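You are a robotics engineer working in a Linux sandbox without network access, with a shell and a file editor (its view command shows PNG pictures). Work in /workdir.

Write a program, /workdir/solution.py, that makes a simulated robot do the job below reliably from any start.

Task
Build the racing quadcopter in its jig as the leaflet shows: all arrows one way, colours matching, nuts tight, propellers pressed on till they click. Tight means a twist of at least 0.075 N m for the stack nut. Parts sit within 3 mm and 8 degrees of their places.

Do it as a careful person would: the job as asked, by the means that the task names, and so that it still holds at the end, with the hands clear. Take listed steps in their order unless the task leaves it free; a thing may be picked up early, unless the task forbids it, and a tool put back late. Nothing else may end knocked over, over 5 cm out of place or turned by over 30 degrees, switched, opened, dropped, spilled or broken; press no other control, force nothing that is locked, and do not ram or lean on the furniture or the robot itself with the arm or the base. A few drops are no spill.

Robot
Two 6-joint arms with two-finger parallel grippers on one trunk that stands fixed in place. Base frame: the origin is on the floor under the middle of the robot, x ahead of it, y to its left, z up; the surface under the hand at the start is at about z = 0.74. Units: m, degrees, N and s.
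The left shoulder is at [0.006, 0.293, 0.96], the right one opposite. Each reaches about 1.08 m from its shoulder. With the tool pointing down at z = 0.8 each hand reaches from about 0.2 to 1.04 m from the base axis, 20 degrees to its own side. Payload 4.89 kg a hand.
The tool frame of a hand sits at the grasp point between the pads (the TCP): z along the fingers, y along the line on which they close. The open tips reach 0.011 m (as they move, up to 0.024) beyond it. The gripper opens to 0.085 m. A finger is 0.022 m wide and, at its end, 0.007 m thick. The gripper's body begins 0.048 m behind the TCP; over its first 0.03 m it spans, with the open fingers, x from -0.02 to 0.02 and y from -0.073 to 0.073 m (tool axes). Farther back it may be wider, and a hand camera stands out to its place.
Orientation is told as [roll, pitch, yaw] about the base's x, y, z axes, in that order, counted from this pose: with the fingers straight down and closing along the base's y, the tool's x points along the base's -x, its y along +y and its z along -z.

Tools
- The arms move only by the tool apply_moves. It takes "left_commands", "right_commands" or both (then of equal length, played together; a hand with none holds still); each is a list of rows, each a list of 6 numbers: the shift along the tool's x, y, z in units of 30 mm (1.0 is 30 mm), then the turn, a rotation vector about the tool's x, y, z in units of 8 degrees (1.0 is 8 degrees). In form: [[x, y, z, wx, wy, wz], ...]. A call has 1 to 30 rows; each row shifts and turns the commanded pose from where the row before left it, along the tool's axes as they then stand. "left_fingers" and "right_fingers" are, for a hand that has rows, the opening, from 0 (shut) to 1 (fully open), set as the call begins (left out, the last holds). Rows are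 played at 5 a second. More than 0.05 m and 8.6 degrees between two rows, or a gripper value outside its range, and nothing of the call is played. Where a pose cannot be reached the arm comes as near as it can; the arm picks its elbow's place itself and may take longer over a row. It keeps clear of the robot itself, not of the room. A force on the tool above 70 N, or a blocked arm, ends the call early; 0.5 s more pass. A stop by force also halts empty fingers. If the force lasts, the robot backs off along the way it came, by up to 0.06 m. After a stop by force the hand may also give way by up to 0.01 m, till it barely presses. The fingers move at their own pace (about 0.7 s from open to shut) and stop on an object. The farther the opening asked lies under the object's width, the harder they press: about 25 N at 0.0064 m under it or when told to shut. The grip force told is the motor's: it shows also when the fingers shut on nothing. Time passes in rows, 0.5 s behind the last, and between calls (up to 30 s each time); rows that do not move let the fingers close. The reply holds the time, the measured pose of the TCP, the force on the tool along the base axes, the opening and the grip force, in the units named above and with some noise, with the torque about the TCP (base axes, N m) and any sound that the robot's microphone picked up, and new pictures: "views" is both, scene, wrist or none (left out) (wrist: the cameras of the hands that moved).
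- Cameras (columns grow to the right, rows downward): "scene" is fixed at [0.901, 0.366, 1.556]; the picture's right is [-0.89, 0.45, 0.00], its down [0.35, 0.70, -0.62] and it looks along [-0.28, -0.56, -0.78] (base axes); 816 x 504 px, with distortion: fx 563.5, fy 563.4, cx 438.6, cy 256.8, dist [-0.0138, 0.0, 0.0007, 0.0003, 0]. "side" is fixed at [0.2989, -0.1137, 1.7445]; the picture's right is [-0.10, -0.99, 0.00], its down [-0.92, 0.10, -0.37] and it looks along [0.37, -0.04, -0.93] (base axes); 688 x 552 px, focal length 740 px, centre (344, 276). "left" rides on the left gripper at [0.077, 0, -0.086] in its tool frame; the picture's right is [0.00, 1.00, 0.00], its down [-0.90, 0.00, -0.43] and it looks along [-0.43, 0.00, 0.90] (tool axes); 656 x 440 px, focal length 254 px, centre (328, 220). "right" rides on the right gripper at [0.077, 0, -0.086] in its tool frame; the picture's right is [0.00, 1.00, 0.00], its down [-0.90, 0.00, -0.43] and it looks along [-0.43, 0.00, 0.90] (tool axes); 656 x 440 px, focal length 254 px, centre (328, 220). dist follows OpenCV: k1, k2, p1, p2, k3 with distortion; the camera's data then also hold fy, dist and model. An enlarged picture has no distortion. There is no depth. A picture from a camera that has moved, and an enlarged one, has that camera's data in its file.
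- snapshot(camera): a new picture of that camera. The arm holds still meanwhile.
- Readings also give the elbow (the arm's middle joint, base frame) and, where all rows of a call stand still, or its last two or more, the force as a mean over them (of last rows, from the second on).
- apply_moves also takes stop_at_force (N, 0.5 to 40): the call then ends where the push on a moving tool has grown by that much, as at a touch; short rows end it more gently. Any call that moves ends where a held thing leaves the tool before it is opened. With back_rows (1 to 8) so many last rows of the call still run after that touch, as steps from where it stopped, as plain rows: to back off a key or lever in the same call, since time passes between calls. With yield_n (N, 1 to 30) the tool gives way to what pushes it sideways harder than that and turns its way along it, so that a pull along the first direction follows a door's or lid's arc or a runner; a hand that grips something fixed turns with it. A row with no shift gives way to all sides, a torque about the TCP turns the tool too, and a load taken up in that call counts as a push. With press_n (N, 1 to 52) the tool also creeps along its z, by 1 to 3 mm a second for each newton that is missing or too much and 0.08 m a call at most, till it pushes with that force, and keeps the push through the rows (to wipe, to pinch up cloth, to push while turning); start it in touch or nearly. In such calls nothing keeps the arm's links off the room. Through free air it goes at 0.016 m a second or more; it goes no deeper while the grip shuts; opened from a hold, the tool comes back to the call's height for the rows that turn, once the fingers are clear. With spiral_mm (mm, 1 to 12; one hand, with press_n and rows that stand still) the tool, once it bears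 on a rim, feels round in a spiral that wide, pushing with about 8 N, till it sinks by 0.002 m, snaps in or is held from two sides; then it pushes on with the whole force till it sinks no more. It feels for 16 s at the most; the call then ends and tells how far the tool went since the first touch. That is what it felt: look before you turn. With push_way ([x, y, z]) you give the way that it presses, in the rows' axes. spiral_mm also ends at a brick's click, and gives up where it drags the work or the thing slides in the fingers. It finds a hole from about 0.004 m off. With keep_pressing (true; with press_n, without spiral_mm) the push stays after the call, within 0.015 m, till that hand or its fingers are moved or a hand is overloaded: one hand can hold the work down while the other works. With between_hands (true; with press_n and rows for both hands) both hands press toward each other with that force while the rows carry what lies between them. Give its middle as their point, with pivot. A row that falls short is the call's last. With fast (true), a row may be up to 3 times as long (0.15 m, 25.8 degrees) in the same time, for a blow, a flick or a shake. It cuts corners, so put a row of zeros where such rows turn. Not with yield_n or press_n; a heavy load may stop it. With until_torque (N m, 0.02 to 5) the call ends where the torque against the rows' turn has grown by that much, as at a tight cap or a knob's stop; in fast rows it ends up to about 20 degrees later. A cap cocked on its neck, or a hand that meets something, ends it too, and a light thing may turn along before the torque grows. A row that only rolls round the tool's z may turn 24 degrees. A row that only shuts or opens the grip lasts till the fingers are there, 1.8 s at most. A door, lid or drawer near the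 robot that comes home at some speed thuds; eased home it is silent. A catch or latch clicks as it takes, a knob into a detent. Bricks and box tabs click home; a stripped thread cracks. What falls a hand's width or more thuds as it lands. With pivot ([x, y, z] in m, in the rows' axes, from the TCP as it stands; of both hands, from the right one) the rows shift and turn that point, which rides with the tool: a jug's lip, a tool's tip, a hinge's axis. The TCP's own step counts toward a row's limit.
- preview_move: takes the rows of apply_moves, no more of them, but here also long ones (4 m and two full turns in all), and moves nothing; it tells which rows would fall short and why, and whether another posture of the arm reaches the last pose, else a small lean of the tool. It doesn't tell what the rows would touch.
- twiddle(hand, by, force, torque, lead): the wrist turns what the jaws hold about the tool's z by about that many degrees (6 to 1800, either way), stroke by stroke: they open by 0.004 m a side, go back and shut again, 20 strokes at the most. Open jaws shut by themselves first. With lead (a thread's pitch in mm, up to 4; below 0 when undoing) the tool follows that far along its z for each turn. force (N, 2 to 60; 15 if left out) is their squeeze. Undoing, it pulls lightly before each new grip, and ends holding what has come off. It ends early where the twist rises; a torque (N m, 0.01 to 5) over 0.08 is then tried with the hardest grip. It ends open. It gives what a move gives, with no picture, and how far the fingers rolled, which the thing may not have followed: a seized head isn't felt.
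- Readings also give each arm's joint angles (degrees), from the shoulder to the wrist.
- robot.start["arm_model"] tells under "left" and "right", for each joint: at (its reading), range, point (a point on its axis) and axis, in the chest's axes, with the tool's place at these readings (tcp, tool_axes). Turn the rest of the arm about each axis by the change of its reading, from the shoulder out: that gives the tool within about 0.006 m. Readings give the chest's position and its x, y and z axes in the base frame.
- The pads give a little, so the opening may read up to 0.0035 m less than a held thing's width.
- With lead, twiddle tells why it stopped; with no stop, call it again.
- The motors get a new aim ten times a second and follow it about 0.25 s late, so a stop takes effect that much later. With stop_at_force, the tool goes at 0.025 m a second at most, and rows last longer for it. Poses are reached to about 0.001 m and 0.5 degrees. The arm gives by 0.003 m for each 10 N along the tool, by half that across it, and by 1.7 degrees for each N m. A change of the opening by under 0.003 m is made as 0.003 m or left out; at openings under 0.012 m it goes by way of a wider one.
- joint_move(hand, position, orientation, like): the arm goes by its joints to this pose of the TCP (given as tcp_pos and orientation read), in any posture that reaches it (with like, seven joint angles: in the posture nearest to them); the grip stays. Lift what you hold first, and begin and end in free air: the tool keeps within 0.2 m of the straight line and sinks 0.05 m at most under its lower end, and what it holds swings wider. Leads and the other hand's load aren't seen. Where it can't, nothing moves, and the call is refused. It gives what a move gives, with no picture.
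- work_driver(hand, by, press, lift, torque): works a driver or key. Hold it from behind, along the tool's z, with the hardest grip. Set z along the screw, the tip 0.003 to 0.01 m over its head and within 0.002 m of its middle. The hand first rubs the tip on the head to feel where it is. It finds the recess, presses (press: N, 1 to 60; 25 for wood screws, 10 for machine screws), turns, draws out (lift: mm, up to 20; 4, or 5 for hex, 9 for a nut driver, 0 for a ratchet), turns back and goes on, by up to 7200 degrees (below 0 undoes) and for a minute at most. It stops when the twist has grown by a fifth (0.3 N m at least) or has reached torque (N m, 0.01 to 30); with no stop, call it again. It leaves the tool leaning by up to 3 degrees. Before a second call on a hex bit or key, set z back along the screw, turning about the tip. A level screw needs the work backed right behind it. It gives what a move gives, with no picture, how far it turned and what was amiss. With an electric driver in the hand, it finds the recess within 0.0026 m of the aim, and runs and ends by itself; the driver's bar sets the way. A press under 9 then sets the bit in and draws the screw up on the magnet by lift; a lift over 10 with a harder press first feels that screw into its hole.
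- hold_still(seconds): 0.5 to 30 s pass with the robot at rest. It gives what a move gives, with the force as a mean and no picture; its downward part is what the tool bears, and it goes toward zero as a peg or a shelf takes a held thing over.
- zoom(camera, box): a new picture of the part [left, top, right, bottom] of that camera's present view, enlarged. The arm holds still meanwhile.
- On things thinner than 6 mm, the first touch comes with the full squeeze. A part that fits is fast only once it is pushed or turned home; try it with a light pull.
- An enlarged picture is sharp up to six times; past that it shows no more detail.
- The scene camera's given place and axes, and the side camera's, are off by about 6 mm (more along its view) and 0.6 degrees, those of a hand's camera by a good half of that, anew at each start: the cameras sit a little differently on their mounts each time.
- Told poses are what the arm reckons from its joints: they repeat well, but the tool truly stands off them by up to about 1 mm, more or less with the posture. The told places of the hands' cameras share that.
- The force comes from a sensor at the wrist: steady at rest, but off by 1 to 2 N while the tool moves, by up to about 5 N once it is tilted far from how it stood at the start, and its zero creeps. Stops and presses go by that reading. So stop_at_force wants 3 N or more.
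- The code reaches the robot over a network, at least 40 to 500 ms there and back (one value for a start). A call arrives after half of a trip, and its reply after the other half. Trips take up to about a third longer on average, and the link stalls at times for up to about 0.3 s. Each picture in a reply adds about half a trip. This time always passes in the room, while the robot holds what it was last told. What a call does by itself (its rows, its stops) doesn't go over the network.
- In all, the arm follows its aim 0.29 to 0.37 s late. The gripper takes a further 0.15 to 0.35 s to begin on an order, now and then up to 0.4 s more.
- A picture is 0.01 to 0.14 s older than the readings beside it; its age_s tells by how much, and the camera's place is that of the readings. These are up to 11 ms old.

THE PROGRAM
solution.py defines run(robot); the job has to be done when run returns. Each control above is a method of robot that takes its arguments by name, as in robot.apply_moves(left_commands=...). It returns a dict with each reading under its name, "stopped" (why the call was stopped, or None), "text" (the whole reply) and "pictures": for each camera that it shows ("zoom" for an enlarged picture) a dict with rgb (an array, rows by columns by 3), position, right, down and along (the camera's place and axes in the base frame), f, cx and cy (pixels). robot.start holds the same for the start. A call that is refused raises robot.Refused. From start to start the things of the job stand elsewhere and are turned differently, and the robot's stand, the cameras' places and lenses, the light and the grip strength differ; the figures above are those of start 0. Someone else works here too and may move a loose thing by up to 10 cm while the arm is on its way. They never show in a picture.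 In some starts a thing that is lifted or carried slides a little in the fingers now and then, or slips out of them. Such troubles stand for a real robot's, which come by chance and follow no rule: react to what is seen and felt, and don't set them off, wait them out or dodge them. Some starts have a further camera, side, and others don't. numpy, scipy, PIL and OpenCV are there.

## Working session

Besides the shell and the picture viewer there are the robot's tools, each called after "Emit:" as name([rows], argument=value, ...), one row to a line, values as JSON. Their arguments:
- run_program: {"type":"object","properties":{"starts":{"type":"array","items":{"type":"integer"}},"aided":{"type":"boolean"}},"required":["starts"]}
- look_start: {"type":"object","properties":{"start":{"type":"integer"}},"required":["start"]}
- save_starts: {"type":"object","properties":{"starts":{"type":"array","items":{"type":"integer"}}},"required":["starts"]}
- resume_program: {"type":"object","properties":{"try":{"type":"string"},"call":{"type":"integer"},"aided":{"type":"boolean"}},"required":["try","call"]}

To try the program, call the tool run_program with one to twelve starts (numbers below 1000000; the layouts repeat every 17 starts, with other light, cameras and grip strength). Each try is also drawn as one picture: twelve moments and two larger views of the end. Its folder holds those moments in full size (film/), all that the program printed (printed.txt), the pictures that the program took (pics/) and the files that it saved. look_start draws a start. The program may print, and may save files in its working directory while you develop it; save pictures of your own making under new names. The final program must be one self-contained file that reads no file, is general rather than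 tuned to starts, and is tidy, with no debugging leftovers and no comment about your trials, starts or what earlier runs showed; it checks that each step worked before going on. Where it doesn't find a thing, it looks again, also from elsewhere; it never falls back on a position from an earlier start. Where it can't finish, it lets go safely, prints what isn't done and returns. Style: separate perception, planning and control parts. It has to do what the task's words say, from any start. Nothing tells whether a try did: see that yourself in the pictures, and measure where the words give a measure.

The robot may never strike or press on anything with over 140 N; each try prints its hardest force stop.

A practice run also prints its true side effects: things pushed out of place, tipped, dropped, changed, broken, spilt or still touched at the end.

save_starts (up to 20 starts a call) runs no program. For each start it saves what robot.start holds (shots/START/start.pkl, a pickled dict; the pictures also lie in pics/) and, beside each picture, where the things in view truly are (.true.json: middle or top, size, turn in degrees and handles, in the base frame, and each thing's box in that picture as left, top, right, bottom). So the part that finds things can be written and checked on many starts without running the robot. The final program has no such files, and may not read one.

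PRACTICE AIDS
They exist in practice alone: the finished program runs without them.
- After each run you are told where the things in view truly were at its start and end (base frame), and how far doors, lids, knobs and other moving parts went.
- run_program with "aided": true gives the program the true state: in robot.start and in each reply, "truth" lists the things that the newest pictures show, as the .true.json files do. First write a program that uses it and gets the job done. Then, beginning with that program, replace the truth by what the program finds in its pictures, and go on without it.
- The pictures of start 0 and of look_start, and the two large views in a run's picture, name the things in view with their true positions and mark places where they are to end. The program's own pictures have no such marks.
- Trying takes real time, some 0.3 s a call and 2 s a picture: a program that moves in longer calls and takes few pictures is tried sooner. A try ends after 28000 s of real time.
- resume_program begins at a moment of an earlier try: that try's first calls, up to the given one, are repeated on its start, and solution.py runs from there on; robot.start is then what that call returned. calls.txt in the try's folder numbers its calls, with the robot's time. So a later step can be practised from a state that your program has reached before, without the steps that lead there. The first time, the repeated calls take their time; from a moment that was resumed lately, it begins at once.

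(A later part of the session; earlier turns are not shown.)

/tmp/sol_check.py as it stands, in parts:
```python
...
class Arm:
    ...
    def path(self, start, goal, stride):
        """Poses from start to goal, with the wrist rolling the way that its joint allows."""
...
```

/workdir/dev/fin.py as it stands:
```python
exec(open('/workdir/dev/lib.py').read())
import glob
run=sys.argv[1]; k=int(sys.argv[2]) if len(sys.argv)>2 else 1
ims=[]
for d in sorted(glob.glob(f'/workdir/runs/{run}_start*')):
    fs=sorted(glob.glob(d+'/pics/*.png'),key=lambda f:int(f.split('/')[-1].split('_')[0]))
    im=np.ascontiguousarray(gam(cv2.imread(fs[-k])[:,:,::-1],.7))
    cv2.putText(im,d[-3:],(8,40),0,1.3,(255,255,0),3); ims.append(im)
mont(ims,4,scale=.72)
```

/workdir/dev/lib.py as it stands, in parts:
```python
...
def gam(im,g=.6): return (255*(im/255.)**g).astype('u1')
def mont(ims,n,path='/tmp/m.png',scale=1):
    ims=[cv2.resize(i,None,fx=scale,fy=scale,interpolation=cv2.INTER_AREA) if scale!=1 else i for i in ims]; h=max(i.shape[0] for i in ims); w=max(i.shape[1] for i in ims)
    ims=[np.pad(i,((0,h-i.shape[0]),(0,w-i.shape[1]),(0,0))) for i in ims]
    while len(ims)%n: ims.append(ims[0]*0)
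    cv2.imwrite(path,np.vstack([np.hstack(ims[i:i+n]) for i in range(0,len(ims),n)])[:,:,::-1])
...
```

```bash
cd /workdir && sed -n 2186,2712p solution.py
```

```text
class Rescuer:
    """Finds a part that has fallen, takes it up as it lies and stands it on the table."""

    def __init__(self, scout):
        self.scout, self.room = scout, scout.room
        self.earlier = None

    def remember(self):
        """Takes the pictures of the jig against which a fallen part will show."""
        self.earlier = self.scout.watch(self.scout.jig.middle, JIG_WATCH)

    def seek_on_jig(self, kind, seats):
        middle = self.scout.jig.middle
        views = self.scout.watch(middle, JIG_WATCH)
        found = (locate(self.room, kind, views, self.earlier, middle, JIG_WATCH + 20.0, seats, vote)
                 for vote in DARK_VOTES)
        return next(filter(None, found), None)

    def seek_at(self, kind, point):
        half = min(kind.reach + 60.0, JIG_WATCH)
        return locate(self.room, kind, self.scout.watch(point, half), None, point, half)

    def sightings(self, kind, near, carefully, seats):
        """Looks for a stray ever farther from where it was last. One that was let go carefully,
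        and not over the jig, is first looked for right there."""
        from_jig = np.hypot(*(near - self.scout.jig.middle)[:2])
        if carefully and from_jig > JIG_WATCH:
            yield self.seek_at(kind, near)
        if from_jig < 350.0:
            yield self.seek_on_jig(kind, seats)
        tried = []
        for shift, count in ((None, 3), (0.0, 8), (70.0, 8)):
            views = self.scout.look_around(near) if shift is None else self.scout.survey(shift)
            self.room.map_strange(views)
            for place in self.room.odd_places(near)[:count]:
                if sum(np.hypot(*(place - other)) < 30.0 for other in tried) < 2:
                    tried.append(place)
                    yield self.seek_at(kind, place)
            if shift is not None:
                yield self.seek_on_jig(kind, seats)

    def find(self, kind, near, carefully, seats=()):
        thing = next(filter(None, self.sightings(kind, near, carefully, seats)), None)
        if thing is None:
            raise Trouble(f"a {kind.name} was not found")
        self.room.explain(thing)
        return thing

    def recover(self, kind, near, carefully=False, seats=()):
        """Makes a stray a loose part again. If it lies on one of the seats, returns it instead."""
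        spurned = []
        for _ in range(10):
            thing = self.find(kind, near, carefully, seats)
            if any(lies_at(thing, seat) for seat in seats):
                return thing
            if lies_at(thing, levelled(thing.frame, min(self.room.table, thing.frame[2, 3]))):
                self.room.things.append(Thing(kind, levelled(thing.frame, self.room.table)))
                return None
            carefully = self.stand_up(thing, spurned)
            near = thing.middle
        raise Trouble(f"a fallen {kind.name} could not be stood up")

    def stand_up(self, thing, spurned):
        """Tries to move a stray to a free spot, as upright as can be, or at least into the open.

        Tells False if it slipped."""
        rooms, hands = (self.room, self.room.without_loose()), (self.scout.right, self.scout.left)
        for room, hand in itertools.product(rooms, hands):
            pinch = plan_pinch(room, hand.arm, thing, spurned)
            setting = plan_setting(self.room, hand.arm, thing, pinch) if pinch else None
            if setting is not None:
                try:
                    if self.take_up(self.scout.use(hand), thing, pinch):
                        self.set_down(hand, setting, pinch.opening)
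                    else:
                        spurned.append(pinch.hand)
                except Slip:
                    return False
                return True
        for room, hand in itertools.product(rooms, hands):
            plan = plan_drag(room, hand.arm, thing, spurned)
            if plan:
                self.drag(self.scout.use(hand), *plan)
                spurned.append(plan[0])
                return True
        raise Trouble(f"no way was found to take up a fallen {thing.kind.name}")

    def drag(self, hand, start, way):
        """Rests the shut fingers on a stray and draws it along."""
        hand.travel(raised(start, 25.0), 0.0)
        hand.settle(raised(start, 8.0), [0.0, 0.0, -tip_depth(0.0)])
        hand.ease_to(raised(start, -2.0), 3.0)
        low = raised(hand.aim, -ARM_GIVE * DRAG_FORCE)
        hand.move(low, pose(*way) @ low, stride=3.0, stop_at_force=3.0 * DRAG_FORCE)
        hand.move(raised(hand.aim, 6.0), raised(hand.aim, 60.0), stride=12.0)

    def take_up(self, hand, thing, pinch):
        """Closes the fingers on a stray and lifts it a little. Tells whether they hold it."""
        goal = pinch.hand
        top = apply(thing.frame, thing.kind.surface.points)[:, 2].max()
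        rise = max(top + 6.0 - apply(goal, hand_skin(round(pinch.opening)))[:, 2].min(), 12.0)
        above = drawn_back(goal, rise / math.hypot(goal[2, 0], goal[2, 2]))
        hand.travel(raised(above, 30.0), pinch.opening)
        hand.move(above, stride=15.0)
        hand.ease_to(goal, 4.0)
        if np.abs(step_of(inverse(goal) @ hand.pose)).max() < 3.0:
            hand.set_fingers(0.0)
            if -4.5 < hand.width - pinch.width < 3.5:
                hand.load = Load(thing, inverse(hand.pose) @ goal @ pinch.held, pinch.width)
                clear = raised([goal, *pinch.way_out][-1], 16.0)
                if not hand.move(*pinch.way_out, clear, stride=4.0, stop_at_force=8.0):
                    return True
                hand.load = None
                hand.ease_to(raised(hand.aim, goal[2, 3] - hand.aim[2, 3]), 8.0)
                above = hand.aim @ inverse(goal) @ above
            hand.set_fingers(pinch.opening)
        hand.move(above, raised(above, 30.0), stride=15.0)
        return False

    def set_down(self, hand, setting, opening):
        thing = hand.load.thing
        hand.travel(raised(setting, 12.0 + 0.25 * thing.kind.reach))
        hand.ease_to(raised(setting, -6.0), 4.0)
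        thing.frame, hand.load = hand.pose @ hand.load.frame, None
        hand.set_fingers(opening)
        hand.move(hand.aim @ pose(z=45.0), stride=15.0)
        hand.move(raised(hand.aim, 60.0))

    def put_back(self, hand):
        """Puts the part in the hand down on a free spot."""
        thing, frame, width = hand.load
        hand.move(raised(hand.aim, 40.0), stride=10.0)
        thing.frame = hand.pose @ frame
        pinch = Pinch(hand.pose, frame, width, width + GRASP_GAP, [])
        setting = plan_setting(self.room, hand.arm, thing, pinch)
        if setting is None:
            raise Trouble(f"no free spot was found for a {thing.kind.name}")
        self.set_down(hand, setting, pinch.opening)


# ======================================================================================
# Control: taking the parts and fitting them
# ======================================================================================

SURE_SHARE = 0.7            # of an outline that has to meet edges for a part to count as seen
NUT_TORQUE, NUT_PITCH, NUT_TRAVEL = 0.1, 0.8, 4.9
PRESS_FORCE = 26.0
STAND_OFF = 50.0            # from where a board in the fingers does not hide the screws
TURNS_IN_HAND = [pose(yaw=swing) @ leaning(pivot) for swing in (0, -4, 4, -8, 8, -12, 12)
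                 for pivot in (0, -6, 6, -12, 12) if abs(swing) + abs(pivot) <= 14]


class Builder:
    """Fills the seats one after the other."""

    def __init__(self, link):
        self.link = link
        self.scout = Scout(link)
        self.rescuer = Rescuer(self.scout)
        self.room, self.hand = self.scout.room, self.scout.right
        self.seats = leaflet_seats()
        self.fitted, self.model = [], []

    def build(self):
        self.scout.begin([seat.kind for seat in self.seats])
        self.model = finished_model(self.seats, self.scout.jig)
        self.rescuer.remember()
        self.clear_way()
        for seat in self.seats:
            if seat.kind in PROPELLER.values() and self.fitted[-1].kind is NUT:
                self.square_up()
            thing = self.fill(seat)
            thing.frame, thing.fixed = levelled(thing.frame, self.place(seat)[2, 3]), True
            self.room.things.append(thing)
            self.fitted.append(thing)
            self.rescuer.remember()

    def withdraw(self):
        """Puts down whatever a hand still holds, and takes both hands clear."""
        for hand in (self.hand, self.scout.left):
            with contextlib.suppress(Trouble, Slip):
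                if hand.load:
                    self.rescuer.put_back(hand)
            with contextlib.suppress(Trouble, Slip):
                if hand.load:
                    hand.ease_to(raised(hand.aim, self.room.table - hand.aim[2, 3]), 4.0)
                    self.let_go(hand, hand.load.thing)
                self.scout.park(hand)

    def carrier(self, seat):
        return self.scout.jig if seat.carrier is None else self.fitted[seat.carrier]

    def place(self, seat):
        return self.carrier(seat).frame @ seat.frame

    def fill(self, seat):
        """Fits a part to the seat, and returns it.

        A part that was felt to get tight or heard to click is never taken off again."""
        is_fastened = seat.kind is NUT or seat.kind in PROPELLER.values()
        for _ in range(14):
            slipped = False
            try:
                turn = self.fetch(seat)
                if turn is None:
                    continue
                thing = self.hand.load.thing
                if self.put_on(seat, turn) and (self.sits(thing, seat) or is_fastened):
                    return thing
                if self.hand.load:
                    self.rescuer.put_back(self.hand)
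            except Slip as slip:
                thing, slipped = slip.args[0], True
            may_sit = thing.kind is seat.kind and not is_fastened
            thing = self.rescuer.recover(thing.kind, thing.middle, not slipped,
                                         [self.place(seat)] if may_sit else [])
            if thing:
                return thing
        raise Trouble(f"a {seat.kind.name} could not be fitted")

    def candidates(self, kind):
        """The loose parts of a kind, the nearest first; doubtful ones only for want of others."""
        if not self.room.loose(kind):
            self.room.update(self.scout.survey(70.0))
        if not self.room.loose(kind):
            self.rescuer.recover(kind, self.scout.jig.middle)
        things = self.room.loose(kind)
        least = min(SURE_MERIT, things[0].merit)
        return sorted((thing for thing in things if thing.merit >= least),
                      key=lambda thing: apart(thing.frame, self.scout.jig.frame))

    def fetch(self, seat):
        """Takes a part for the seat, and tells the turn at which to put it on.

        Tells None where it first had to look again or to move a part within reach."""
        things, place = self.candidates(seat.kind), self.place(seat)
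        for thing in things:
            grasp = plan_fitting(self.room, self.hand.arm, thing, thing.frame, place)
            if grasp:
                taken = self.take(self.scout.use(self.hand), thing, grasp.frame)
                return grasp.turn if taken else None
        if not any(self.shift(thing, self.room, place) for thing in things):
            self.room.things.remove(things[0])
            thing = self.rescuer.find(seat.kind, things[0].middle, carefully=True)
            carefully = self.rescuer.stand_up(thing, [])
            self.rescuer.recover(seat.kind, thing.middle, carefully)
        return None

    def shift(self, thing, later, place):
        """Moves a part to where it can be taken in the later room. Tells whether it found a way."""
        hands = {hand.arm: hand for hand in (self.hand, self.scout.left)}
        grasps = any_grasps(self.room, list(hands), thing)
        plan = plan_shift(later, self.hand.arm, thing, grasps, place)
        if plan:
            hand = self.scout.use(hands[plan.arm])
            if self.take(hand, thing, plan.frame):
                self.put_down(hand, plan.spot)
        return plan is not None

    def clear_way(self):
        """Moves those parts away from the jig that the parts before them would shut in."""
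        for thing in [thing for thing in self.room.things if not thing.fixed]:
            last = max(index for index, seat in enumerate(self.seats) if seat.kind is thing.kind)
            later = self.room.together_with(self.model[:last])
            if apart(thing.frame, self.scout.jig.frame) < 220.0 and thing in self.room.things \
                    and thing.merit > SURE_MERIT and not any_grasps(later, [self.hand.arm], thing):
                try:
                    self.shift(thing, later, self.model[last].frame)
                except Slip:
                    self.rescuer.recover(thing.kind, thing.middle)

    def find_again(self, thing):
        """Deals with a loose part that was not as it had been seen."""
        needed = sum(seat.kind is thing.kind for seat in self.seats[len(self.fitted):])
        if thing.merit < SURE_MERIT or len(self.room.loose(thing.kind)) > needed:
            self.room.dismiss(thing)
        else:
            self.room.things.remove(thing)
            self.room.map_strange(self.scout.look_around(thing.middle))
            self.rescuer.recover(thing.kind, thing.middle, carefully=True)

    def confirm(self, hand, thing):
        """Measures a loose part from close by. Tells whether it stands as it was taken to."""
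        kind = thing.kind
        view = hand.look(thing.extent(12.0))
        spread = [5, 5, 0.05, 0, 0, 5 if kind.symmetry else 0]
        fit = refine([view], kind.outline, thing.frame, spread, (7.0, 5.0, 3.0, *FINE_REACHES),
                     about=pose(kind.grip.x))
        if fit.share < SURE_SHARE or not (kind is SLEEVE or is_upright(view, kind, fit.frame)):
            return False
        thing.frame, thing.merit = fit.frame, 1.0
        thing.tint = (thing.tint + paint_of(view, kind, fit.frame)) / 2
        for twins in (MOTOR_ARM.values(), PROPELLER.values()):
            if kind in twins:
                thing.kind = min(twins, key=lambda twin: paint_error(thing.tint, twin.colour))
        return True

    def take(self, hand, thing, grasp):
        """Closes the fingers on a loose part. Tells whether they hold it."""
        kind, grip = thing.kind, thing.kind.grip
        hand.travel(raised(thing.frame @ grasp, 55.0), grip.width + GRASP_GAP)
        if self.confirm(hand, thing):
            if thing.kind is not kind:
                return False
            goal = thing.frame @ grasp
            over_it = 22.0 if kind is BOTTOM_PLATE else kind.core.top + 4.0
            hand.move(raised(goal, over_it), stride=20.0)
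            hand.ease_to(goal, 5.0)
            if hand.pose[2, 3] < goal[2, 3] + 2.0:
                hand.set_fingers(0.0)
                if -4.5 < hand.width - grip.width < 2.0:
                    self.room.things.remove(thing)
                    held = inverse(hand.pose) @ thing.frame
                    centring = pose(y=-apply(held, [grip.x, 0.0, 0.0])[1])
                    hand.load = Load(thing, centring @ held, grip.width)
                    self.measure_grasp(hand)
                    ways = exits(self.room, thing)
                    way_out = plan_exit(self.room, hand.arm, hand.aim, grip.width, ways) or []
                    hand.move(*way_out, stride=4.0, stop_at_force=8.0)
                    return True
                hand.set_fingers(grip.width + GRASP_GAP)
            hand.move(raised(hand.aim, 55.0))
        self.find_again(thing)
        return False

    def measure_grasp(self, hand):
        """Measures where the fingers have pushed a part that still stands on the table."""
        thing, frame, _ = hand.load
        kind, view = thing.kind, hand.look(thing.extent(5.0))
        spread = [1.5, 1.5, 0.05, 0, 0, 2 if kind.symmetry else 0]
        fit = refine([view], kind.outline, view.hand @ frame, spread, FINE_REACHES,
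                     about=pose(kind.grip.x))
        if fit.share > 0.5:
            hand.load = hand.load._replace(frame=inverse(view.hand) @ fit.frame)

    def measure_load(self, view):
        """Measures how the part has slid in the fingers. Tells whether it is fit to be put on."""
        hand, (thing, frame, _) = self.hand, self.hand.load
        kind = thing.kind
        pads = inverse(frame) @ pose(z=5.0 - tip_depth(kind.grip.width))

        def fitted(slide, spread):
            start = view.hand @ frame @ pads @ slide @ inverse(pads)
            return refine([view], kind.outline, start, spread, (5, 3, *FINE_REACHES), about=pads)

        fit = fitted(pose(), [0.3, 0.3, 4, 1, 2, 1] if kind.symmetry else [0.3, 0.3, 4, 0, 0, 0])
        if fit.share < 0.8:
            spread = [2, 0.5, 3, 2, 4, 3] if kind.symmetry else [1.5, 0.3, 3, 0, 0, 0]
            other = best_of(fitted(pose(z=-drop) @ turn, spread) for drop in (0.0, 6.0)
                            for turn in (TURNS_IN_HAND if kind.symmetry else [pose()]))
            fit = other if other.share > fit.share + 0.08 else fit
        if fit.share > 0.6:
            hand.load = hand.load._replace(frame=inverse(view.hand) @ fit.frame)
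        return fit.share > 0.6 and tilt_of(hand.load.frame) < DROOP

    def measure_carrier(self, view, seat):
        """Measures the thing that carries the seat. Tells whether it is where it belongs."""
        carrier, (thing, frame, _) = self.carrier(seat), self.hand.load
        blinds = self.room.blinds(carrier) + blinds_of(thing.kind, view.hand @ frame)
        swings = (0.0, -2.0, 2.0) if seat.carrier else (0.0,)
        starts = [carrier.frame @ pose(*offset) @ pose(20.0, yaw=swing) @ pose(-20.0)
                  for offset in 3.0 * spiral(24) for swing in swings]
        spread = [1, 1, 0.3 if seat.carrier else 0.8, 0, 0, 0.7]
        fit = best_of(refine([view], carrier.kind.outline, start, spread, FINE_REACHES, blinds,
                             pose(*seat.frame[:3, 3])) for start in starts)
        if fit.share > 0.5:
            carrier.frame = levelled(fit.frame, carrier.frame[2, 3])
        return fit.share > 0.5

    def let_go(self, hand, thing):
        """Opens the fingers and lifts them off the part."""
        if hand.load:
            thing.frame, hand.load = hand.pose @ hand.load.frame, None
        hand.set_fingers(max(hand.width, thing.kind.grip.width + RELEASE_GAP))
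        hand.move(raised(hand.aim, 55.0), stride=15.0)

    def put_down(self, hand, spot):
        thing, goal = hand.load.thing, spot @ inverse(hand.load.frame)
        hand.travel(raised(goal, 16.0))
        hand.ease_to(raised(goal, -3.0), 4.0)
        self.let_go(hand, thing)
        thing.frame = levelled(thing.frame, self.room.table)
        self.room.things.append(thing)

    def load_extent(self):
        return extent_of(self.hand.load.thing.kind, self.hand.pose @ self.hand.load.frame, 2.0)

    def surroundings(self, seat):
        """Points that a picture should take in for the seat's carrier to be measured."""
        if seat.carrier == 0:
            screw_ends = [(x, y, z) for x, y in SCREWS for z in (35.0, 56.0)]
            return apply(self.carrier(seat).frame, screw_ends)
        if seat.carrier is None:
            return apply(self.place(seat), [(60.0 * a, 35.0 * b, 0.0) for a, b in CORNERS])
        return apply(self.place(seat), [(20.0 * a, 20.0 * b, 0.0) for a, b in CORNERS])

    def put_on(self, seat, turn):
        """Brings the held part onto its seat, makes it fast and lets go. Tells whether it did."""
        hand, kind, thing = self.hand, seat.kind, self.hand.load.thing
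        hover = seat.entry + max(14.0, 0.22 * kind.reach)
        hole = SCREW_HOLE if kind in MOTOR_ARM.values() else np.zeros(3)

        def goal(height=0.0):
            return self.place(seat) @ pose(z=height, yaw=turn) @ inverse(hand.load.frame)

        for attempt in range(4):
            lookout = goal(hover) @ pose(STAND_OFF if kind in BOARDS else 0.0)
            if attempt:
                hand.move(raised(hand.aim, lookout[2, 3] - hand.aim[2, 3]), stride=8.0)
            hand.travel(lookout)
            view = hand.look(np.concatenate([self.load_extent(), self.surroundings(seat)]))
            if not self.measure_load(view) or not self.measure_carrier(view, seat):
                return False
            if kind in BOARDS:
                hand.move(goal(hover))
            hand.settle(goal(seat.entry + 3.0), apply(hand.load.frame, hole))
            if kind in MOTOR_ARM.values() and not self.threads(goal(seat.entry - 6.0)):
                continue
            hand.ease_to(goal(-3.0), 4.0 if kind is NUT else 8.0)
            allowed = (NUT_TRAVEL + 1.0 if kind is NUT else 2.5) + 0.25 * attempt
            if hand.pose[2, 3] - goal()[2, 3] < allowed:
                fast = self.fasten(seat)
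                self.let_go(hand, thing)
                return fast
        return False

    def threads(self, goal):
        """Lowers a motor arm just past a screw's end. Tells whether the screw is in its hole.

        If it is not, the arm tips up in the fingers too lightly for that to be felt."""
        hand, load = self.hand, self.hand.load
        hand.ease_to(goal, 8.0)
        self.measure_load(hand.look(self.load_extent()))
        rise = (apply(hand.load.frame, SCREW_HOLE) - apply(load.frame, SCREW_HOLE))[2]
        if rise < 3.0:
            hand.load = load
        return rise < 3.0

    def fasten(self, seat):
        if seat.kind is NUT:
            return self.tighten(self.place(seat))
        return seat.kind not in PROPELLER.values() or self.press_home(seat)

    def tighten(self, place):
        """Screws the nut in the hand down. Tells whether it ran down its thread and got tight."""
        hand = self.hand
        hand.load.thing.frame, hand.load = place, None
        for count in range(6):
            reply = self.link.call("twiddle", hand=hand.side, by=720, force=15, torque=NUT_TORQUE,
                                   lead=NUT_PITCH)
            hand.aim = hand.pose
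            if "torque" in (reply["stopped"] or ""):
                return count > 0 and hand.width > NUT.grip.width
            hand.move(pose(*place[:2, 3], hand.aim[2, 3], yaw_of(hand.aim)))
        return False

    def square_up(self):
        """Pinches the top plate square, as turning the nuts drags the stack round in the jig."""
        hand, grip = self.scout.use(self.hand), TOP_PLATE.grip
        plate = next(thing for thing in self.model if thing.kind is TOP_PLATE)
        goals = [raised(plate.frame, 5.0) @ grasp_frame(grip, turn) for turn in grip.turns]
        goal = min(goals, key=lambda frame: abs(hand.arm.roll(frame)))
        if spacing(self.room, hand.arm, goal, grip.width + GRASP_GAP):
            hand.travel(raised(goal, 40.0), grip.width + GRASP_GAP)
            hand.settle(raised(goal, 12.0), np.zeros(3))
            if not hand.ease_to(goal, 5.0):
                hand.set_fingers(0.0)
            self.let_go(hand, plate)
            self.rescuer.remember()

    def turn_true(self, seat):
        """Turns the propeller on its shaft as the leaflet shows it, before the click locks it."""
        hand = self.hand
        if self.measure_load(hand.look(self.load_extent())):
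            askew = wrap(2.0 * yaw_of(inverse(self.place(seat)) @ hand.pose @ hand.load.frame)) / 2
            if abs(askew) > 3.0:
                hand.move(hand.aim @ pose(yaw=-askew))

    def press_home(self, seat):
        """Presses the propeller on, at need again with shut fingers. Tells whether it clicked."""
        hand, thing = self.hand, self.hand.load.thing
        self.turn_true(seat)
        thing.frame, hand.load = hand.pose @ hand.load.frame, None
        if hand.press(PRESS_FORCE):
            self.straighten(seat)
            return True
        self.let_go(hand, thing)
        top = apply(thing.frame, [0.0, 0.0, thing.kind.core.top + tip_depth(0.0)])
        touch = pose(*top, yaw_of(hand.aim))
        hand.move(raised(touch, 8.0), opening=0.0, stride=8.0)
        hand.ease_to(raised(touch, -4.0), 4.0)
        clicked = hand.press(PRESS_FORCE + 6.0)
        hand.move(raised(hand.aim, 10.0))
        return clicked

    def straighten(self, seat):
        """Swings a motor arm, by its propeller, back to the middle of its play on the screws."""
        hand, arm, place, before = self.hand, self.carrier(seat), self.place(seat), self.hand.pose
        aside = (inverse(place) @ self.model[len(self.fitted)].frame)[0, 3]
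        hand.ease_to(pose(*aside * place[:2, 0]) @ hand.aim, 7.0)
        arm.frame = pose(*(hand.pose - before)[:2, 3]) @ arm.frame

    def sits(self, thing, seat):
        """Measures a part that was just let go. Tells whether the picture shows it on its seat."""
        kind, place = seat.kind, self.place(seat)
        view = self.hand.look(np.vstack([extent_of(kind, place, 6.0), self.surroundings(seat)]))
        nearby = [pose(yaw=turn) for turn in range(-90, 90, 5)] if kind in PROPELLER.values() \
            else [pose(*offset) for offset in 3.5 * spiral(12)]
        spread = [1, 1, 2, 1, 1, 1.5] if kind.symmetry else [1, 1, 0.5, 0, 0, 0]
        fit = best_of(refine([view], kind.outline, start, spread, (3.0, *FINE_REACHES),
                             self.room.blinds(), pose(kind.grip.x))
                      for start in (levelled(thing.frame, place[2, 3]), *place @ nearby))
        if fit.share > 0.5:
            thing.frame = fit.frame
        return fit.share > 0.5 and lies_at(thing, place)


def run(robot):
    builder = Builder(Link(robot))
    try:
        builder.build()
    except Exception as trouble:        # whatever went wrong, the hands still have to let go
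        left = ", ".join(seat.kind.name for seat in builder.seats[len(builder.fitted):])
        print(f"Stopped by {trouble!r}. Not fitted: {left or 'nothing'}.")
    builder.withdraw()
```

```bash
cd /workdir && export OMP_NUM_THREADS=1 OPENBLAS_NUM_THREADS=1 && cat > dev/seq.py <<'E'
"""One letter a picture: w watch of the jig, p close over the table, j close over the jig, H other high view."""
import glob,json,sys,numpy as np,os
def seq(d):
    fs=sorted(glob.glob(d+'/pics/*.json'),key=lambda f:int(os.path.basename(f).split('_')[0]))
    fs=[f for f in fs if not f.endswith('true.json')]
    J=[json.load(open(f)) for f in fs]; P=np.array([j['position'] for j in J]); A=np.array([j['along'] for j in J])
    W=P[-3:]; jig=W[:,:2].mean(0)
    out=[]
    for f,p,a in zip(fs,P,A):
        hit=p+a*(0.77-p[2])/a[2] if abs(a[2])>.05 else p
        if np.linalg.norm(W-p,axis=1).min()<.012: c='w'
        elif p[2]>0.975: c='H'
        else: c='j' if np.linalg.norm(hit[:2]-JIG)<.125 else 'p'
        out.append(c)
    return ''.join(out),fs
for d in sorted(glob.glob(f'/workdir/runs/{sys.argv[1]}_start*')):
    fs=sorted(glob.glob(d+'/pics/*.json'),key=lambda f:int(os.path.basename(f).split('_')[0]))
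    J=[json.load(open(f)) for f in fs[-3:]]
    M=sum(np.eye(3)-np.outer(j['along'],j['along']) for j in J)
    JIG=np.mean([j['position'] for j in J],0)[:2]
    s,fs=seq(d); i=s.index('www')
    print(d[-3:],i,s[i:].replace('www',' '))
E
python3 dev/seq.py 038
```

```text
152 14  HHHHHHHHHHHHHjHjHHHHHHHHHHHHHHHHHHHHHHHHH ppjj pppjp ppjjj pppHHHHHppjjj ppppppp ppjj pjjj ppjj ppjj ppppjj ppjj ppjj ppjH ppjH ppjH ppjH  ppjjp ppjjj ppjjj ppppppp 
153 14  HHHHHHHHHHHHHjHjHHHHHHHHHHHHHHHHHHHHHHHHH ppjj pppjp ppjjj pp HHHHHppppjjj ppppp ppjj pjjj ppjj ppjj ppppjj ppjj ppjj jpjH pHH ppjH ppjH pppp ppjH  ppjjp ppjjj ppjjj ppppppp 
154 14  HHHHHHHHHHHHHjHjHHHHHHHHHHHHHHHHHHHHHHHHH ppjj pppjp ppjjj ppppjjpjj ppppppp pHHHHHppppjj ppjj ppjj ppjj ppjj ppjj ppjj jjjH ppjH ppjH pjppjH  ppjjp ppjjj ppppjjj ppppppp 
155 14  HHHHHHHHHHHHHjHjHHHHHHHHH ppjj jppjj ppjjj pHHHHHHHHHHppppjjj ppppppp ppjj pjjj ppjj ppjj ppjj ppjj ppjj ppjH ppjH ppjH ppjH  ppjjp ppjjj ppjjj ppppp 
156 14  HHHHHHHHHHHHHjHjHHHHHHHHH ppjj pppjp ppjjj ppppjjj ppppppp pjppjj ppjj ppjj ppjj ppjj pjjj ppjj ppjH ppjH ppjH ppppjH  ppjjp ppjjj ppppjjj ppppp 
157 14  HHHHHHHHHHHHHjHjHHHHHHHHHHHHHHHHHHHHHHHHH ppjj pppjp ppjjj pHHHHHpp HHHHHppppjjj ppppppp ppjj ppjj ppjj ppjj pjppjj ppjj ppjj ppjH ppjH ppjH pjppjH  ppjjp ppjjj jjppjjj ppppp 
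158 14  HHHHHHHHHHHHHjjjHHHHHHHHH ppjj pppjp ppjjj ppppjjj ppppp ppppjj jpjj ppjj ppjj ppjj ppjj ppjj ppjH ppjH ppjH ppjjjH  ppjjp ppjjj ppjjj ppppppp 
159 14  HHHHHHHHHHHHHjHjHHHHHHHHH ppjj pppjp pp HHHHHppjjj ppppjjj ppppppp ppjj ppjj ppjj ppjj ppppjj pjjj ppppjj jpjH pp HHHppjH ppjH jpppjH  ppjjp ppjjj ppjjj ppppp 
160 14  HHHHHHHHHHHHHjHjHHHHHHHHH ppjHHHppjj pppjp ppjjj ppjjj ppppppp ppjj ppjj ppjj ppjj ppjj ppjj ppjj ppjH ppjH ppjH ppjH  ppjjp ppjjj ppppjjj ppppp 
161 14  HHHHHHHHHHHHHjHjHHHHHHHHH pp HHHHHppjj pppjp ppjjj ppppjjj ppppppp ppjj pjjj ppjj ppjj ppjj ppj  ppjj ppjH ppjH ppjH pjppjH  ppjjp ppjjj ppjjj ppppp 
162 14  HHHHHHHHHHHHHjHjHHHHHHHHH ppjj pppjp ppjjj pHHHHHppppjjj ppppp ppppjj ppjj ppjj ppjj ppjj ppjj ppjj ppjH ppjH ppjH ppjH  ppjjp ppjjj ppjjj ppppp 
163 14  HHHHHHHHHHHHHjHjHHHHHHHHH ppjj pp HHHHHpppjp ppjjj ppppjjj pHHHHHpp HHHHHppppp pp HHHHHppppjj jpjj ppjj jjppjj ppppjj ppjj ppjj ppjH ppjH ppjH ppjH  ppjjp ppjjj ppjjj ppppppp 
```

```bash
cd /workdir && export OMP_NUM_THREADS=1 OPENBLAS_NUM_THREADS=1 && cat > dev/evpics.py <<'E'
"""evpics.py RUN start:pattern:occurrence ... -> one row of pictures for each event"""
import sys,re,cv2,numpy as np
argv=sys.argv[:]; sys.argv=[argv[0],'none']
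exec(open('/workdir/dev/seq.py').read())
def gam(im,g=.65): return (255*(im/255.)**g).astype('u1')
rows=[]
for spec in argv[2:]:
    st,pat,k=spec.split(':'); d=f'/workdir/runs/{argv[1]}_start{st}'
    fs=sorted(glob.glob(d+'/pics/*.json'),key=lambda f:int(os.path.basename(f).split('_')[0]))
    JIG=np.mean([json.load(open(f))['position'] for f in fs[-3:]],0)[:2]
    s,fs=seq(d); m=list(re.finditer(pat,s))[int(k)]
    idx=[i for i in range(m.start(),m.end()) if s[i]!='w' or (s[i-1]!='w')][:9]
    ims=[]
    for i in idx:
        im=cv2.resize(gam(cv2.imread(fs[i].replace('.json','.png'))),(216,145),interpolation=cv2.INTER_AREA)
        cv2.putText(im,f'{st} {os.path.basename(fs[i])[:3]}{s[i]}',(3,14),0,.45,(0,255,255),1); ims.append(im)
    while len(ims)<9: ims.append(ims[0]*0)
    rows.append(np.hstack(ims))
cv2.imwrite('/tmp/m.png',np.vstack(rows))
E
python3 dev/evpics.py 038 153:ppwwwHHHHHp:0 153:jpjHwwwpHHwww:0 153:ppppwwwppjH:0 157:pHHHHHppw:0 157:ppwwwHHHHHp:0 159:ppwwwHHHHHp:0 159:ppwwwHHHppj:0 161:ppwwwHHHHHp:0 161:ppjwwwwww..:0 163:ppwwwHHHHHp:0 163:ppwwwHHHHHp:1 163:ppwwwHHHHHp:2
```

```text
(no output)
```

View /tmp/m.png

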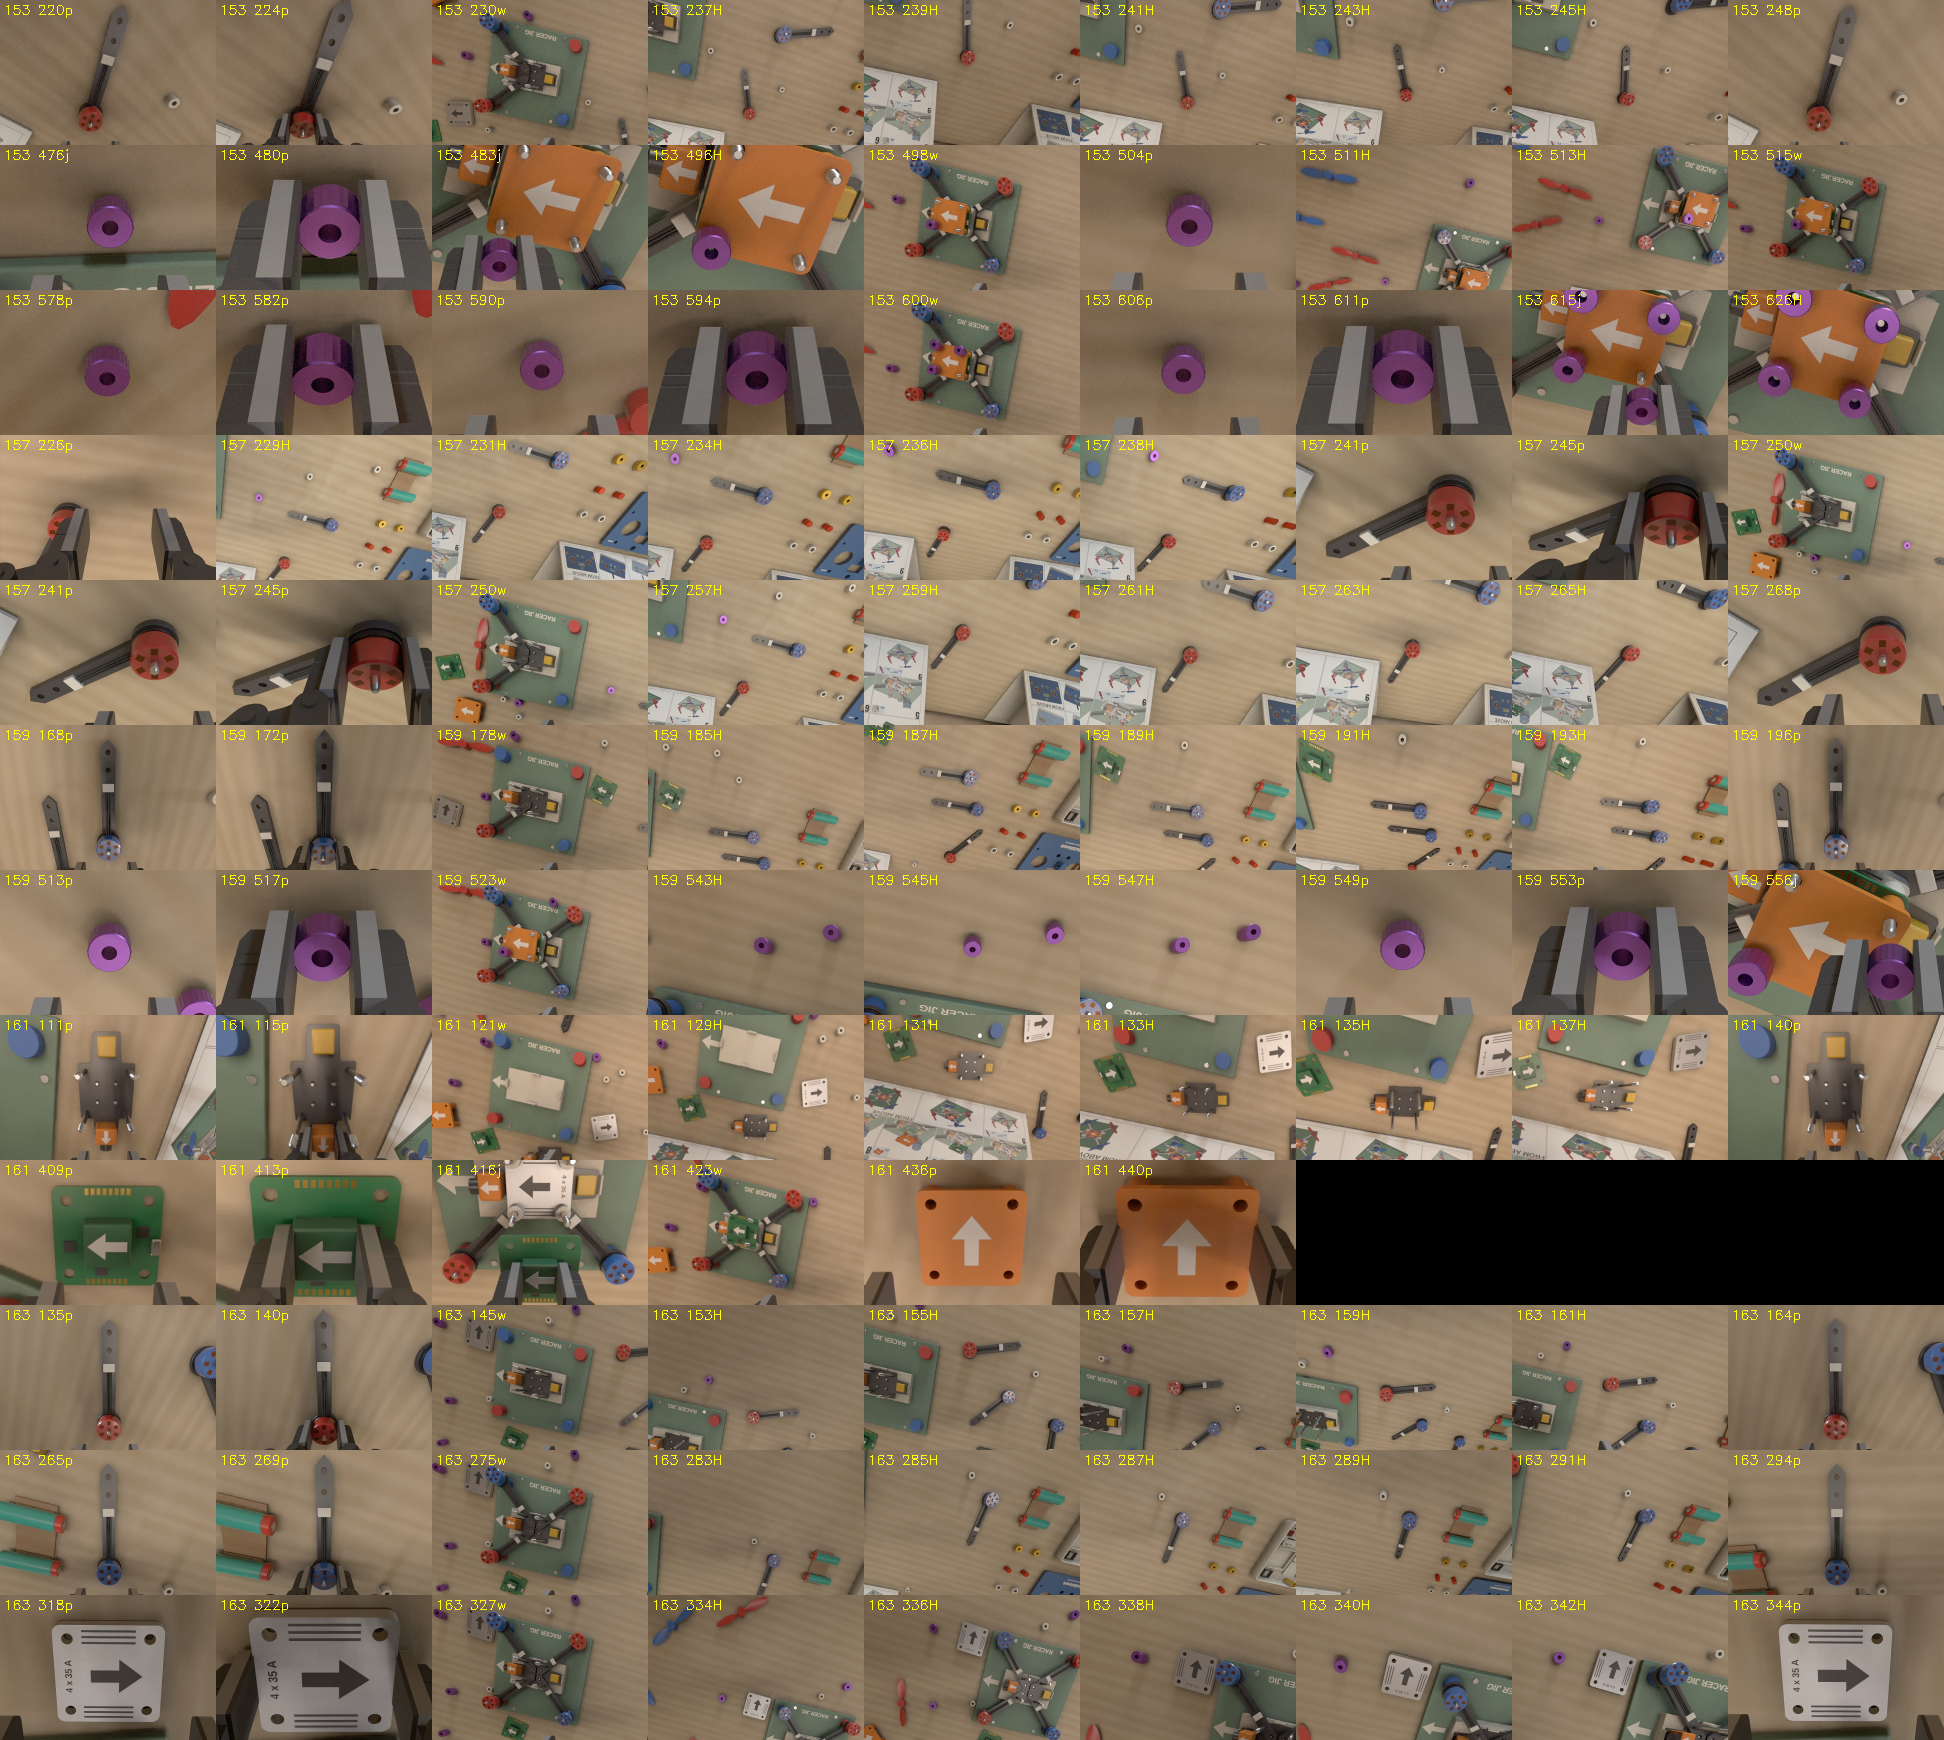

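```bash
cd /workdir && export OMP_NUM_THREADS=1 OPENBLAS_NUM_THREADS=1 && python3 dev/evpics.py 038 152:pppHHHHHp:0 154:pHHHHHppp:0 154:ppppjjpjj:0 155:pHHHHHHHH:0 155:HHHHHppppj:0 160:ppjHHHppj:0 162:pHHHHHppp:0 163:pHHHHHppw:0 153:pHHwwwppjH:0 158:ppjjjHwww:0
```

```text
(no output)
```

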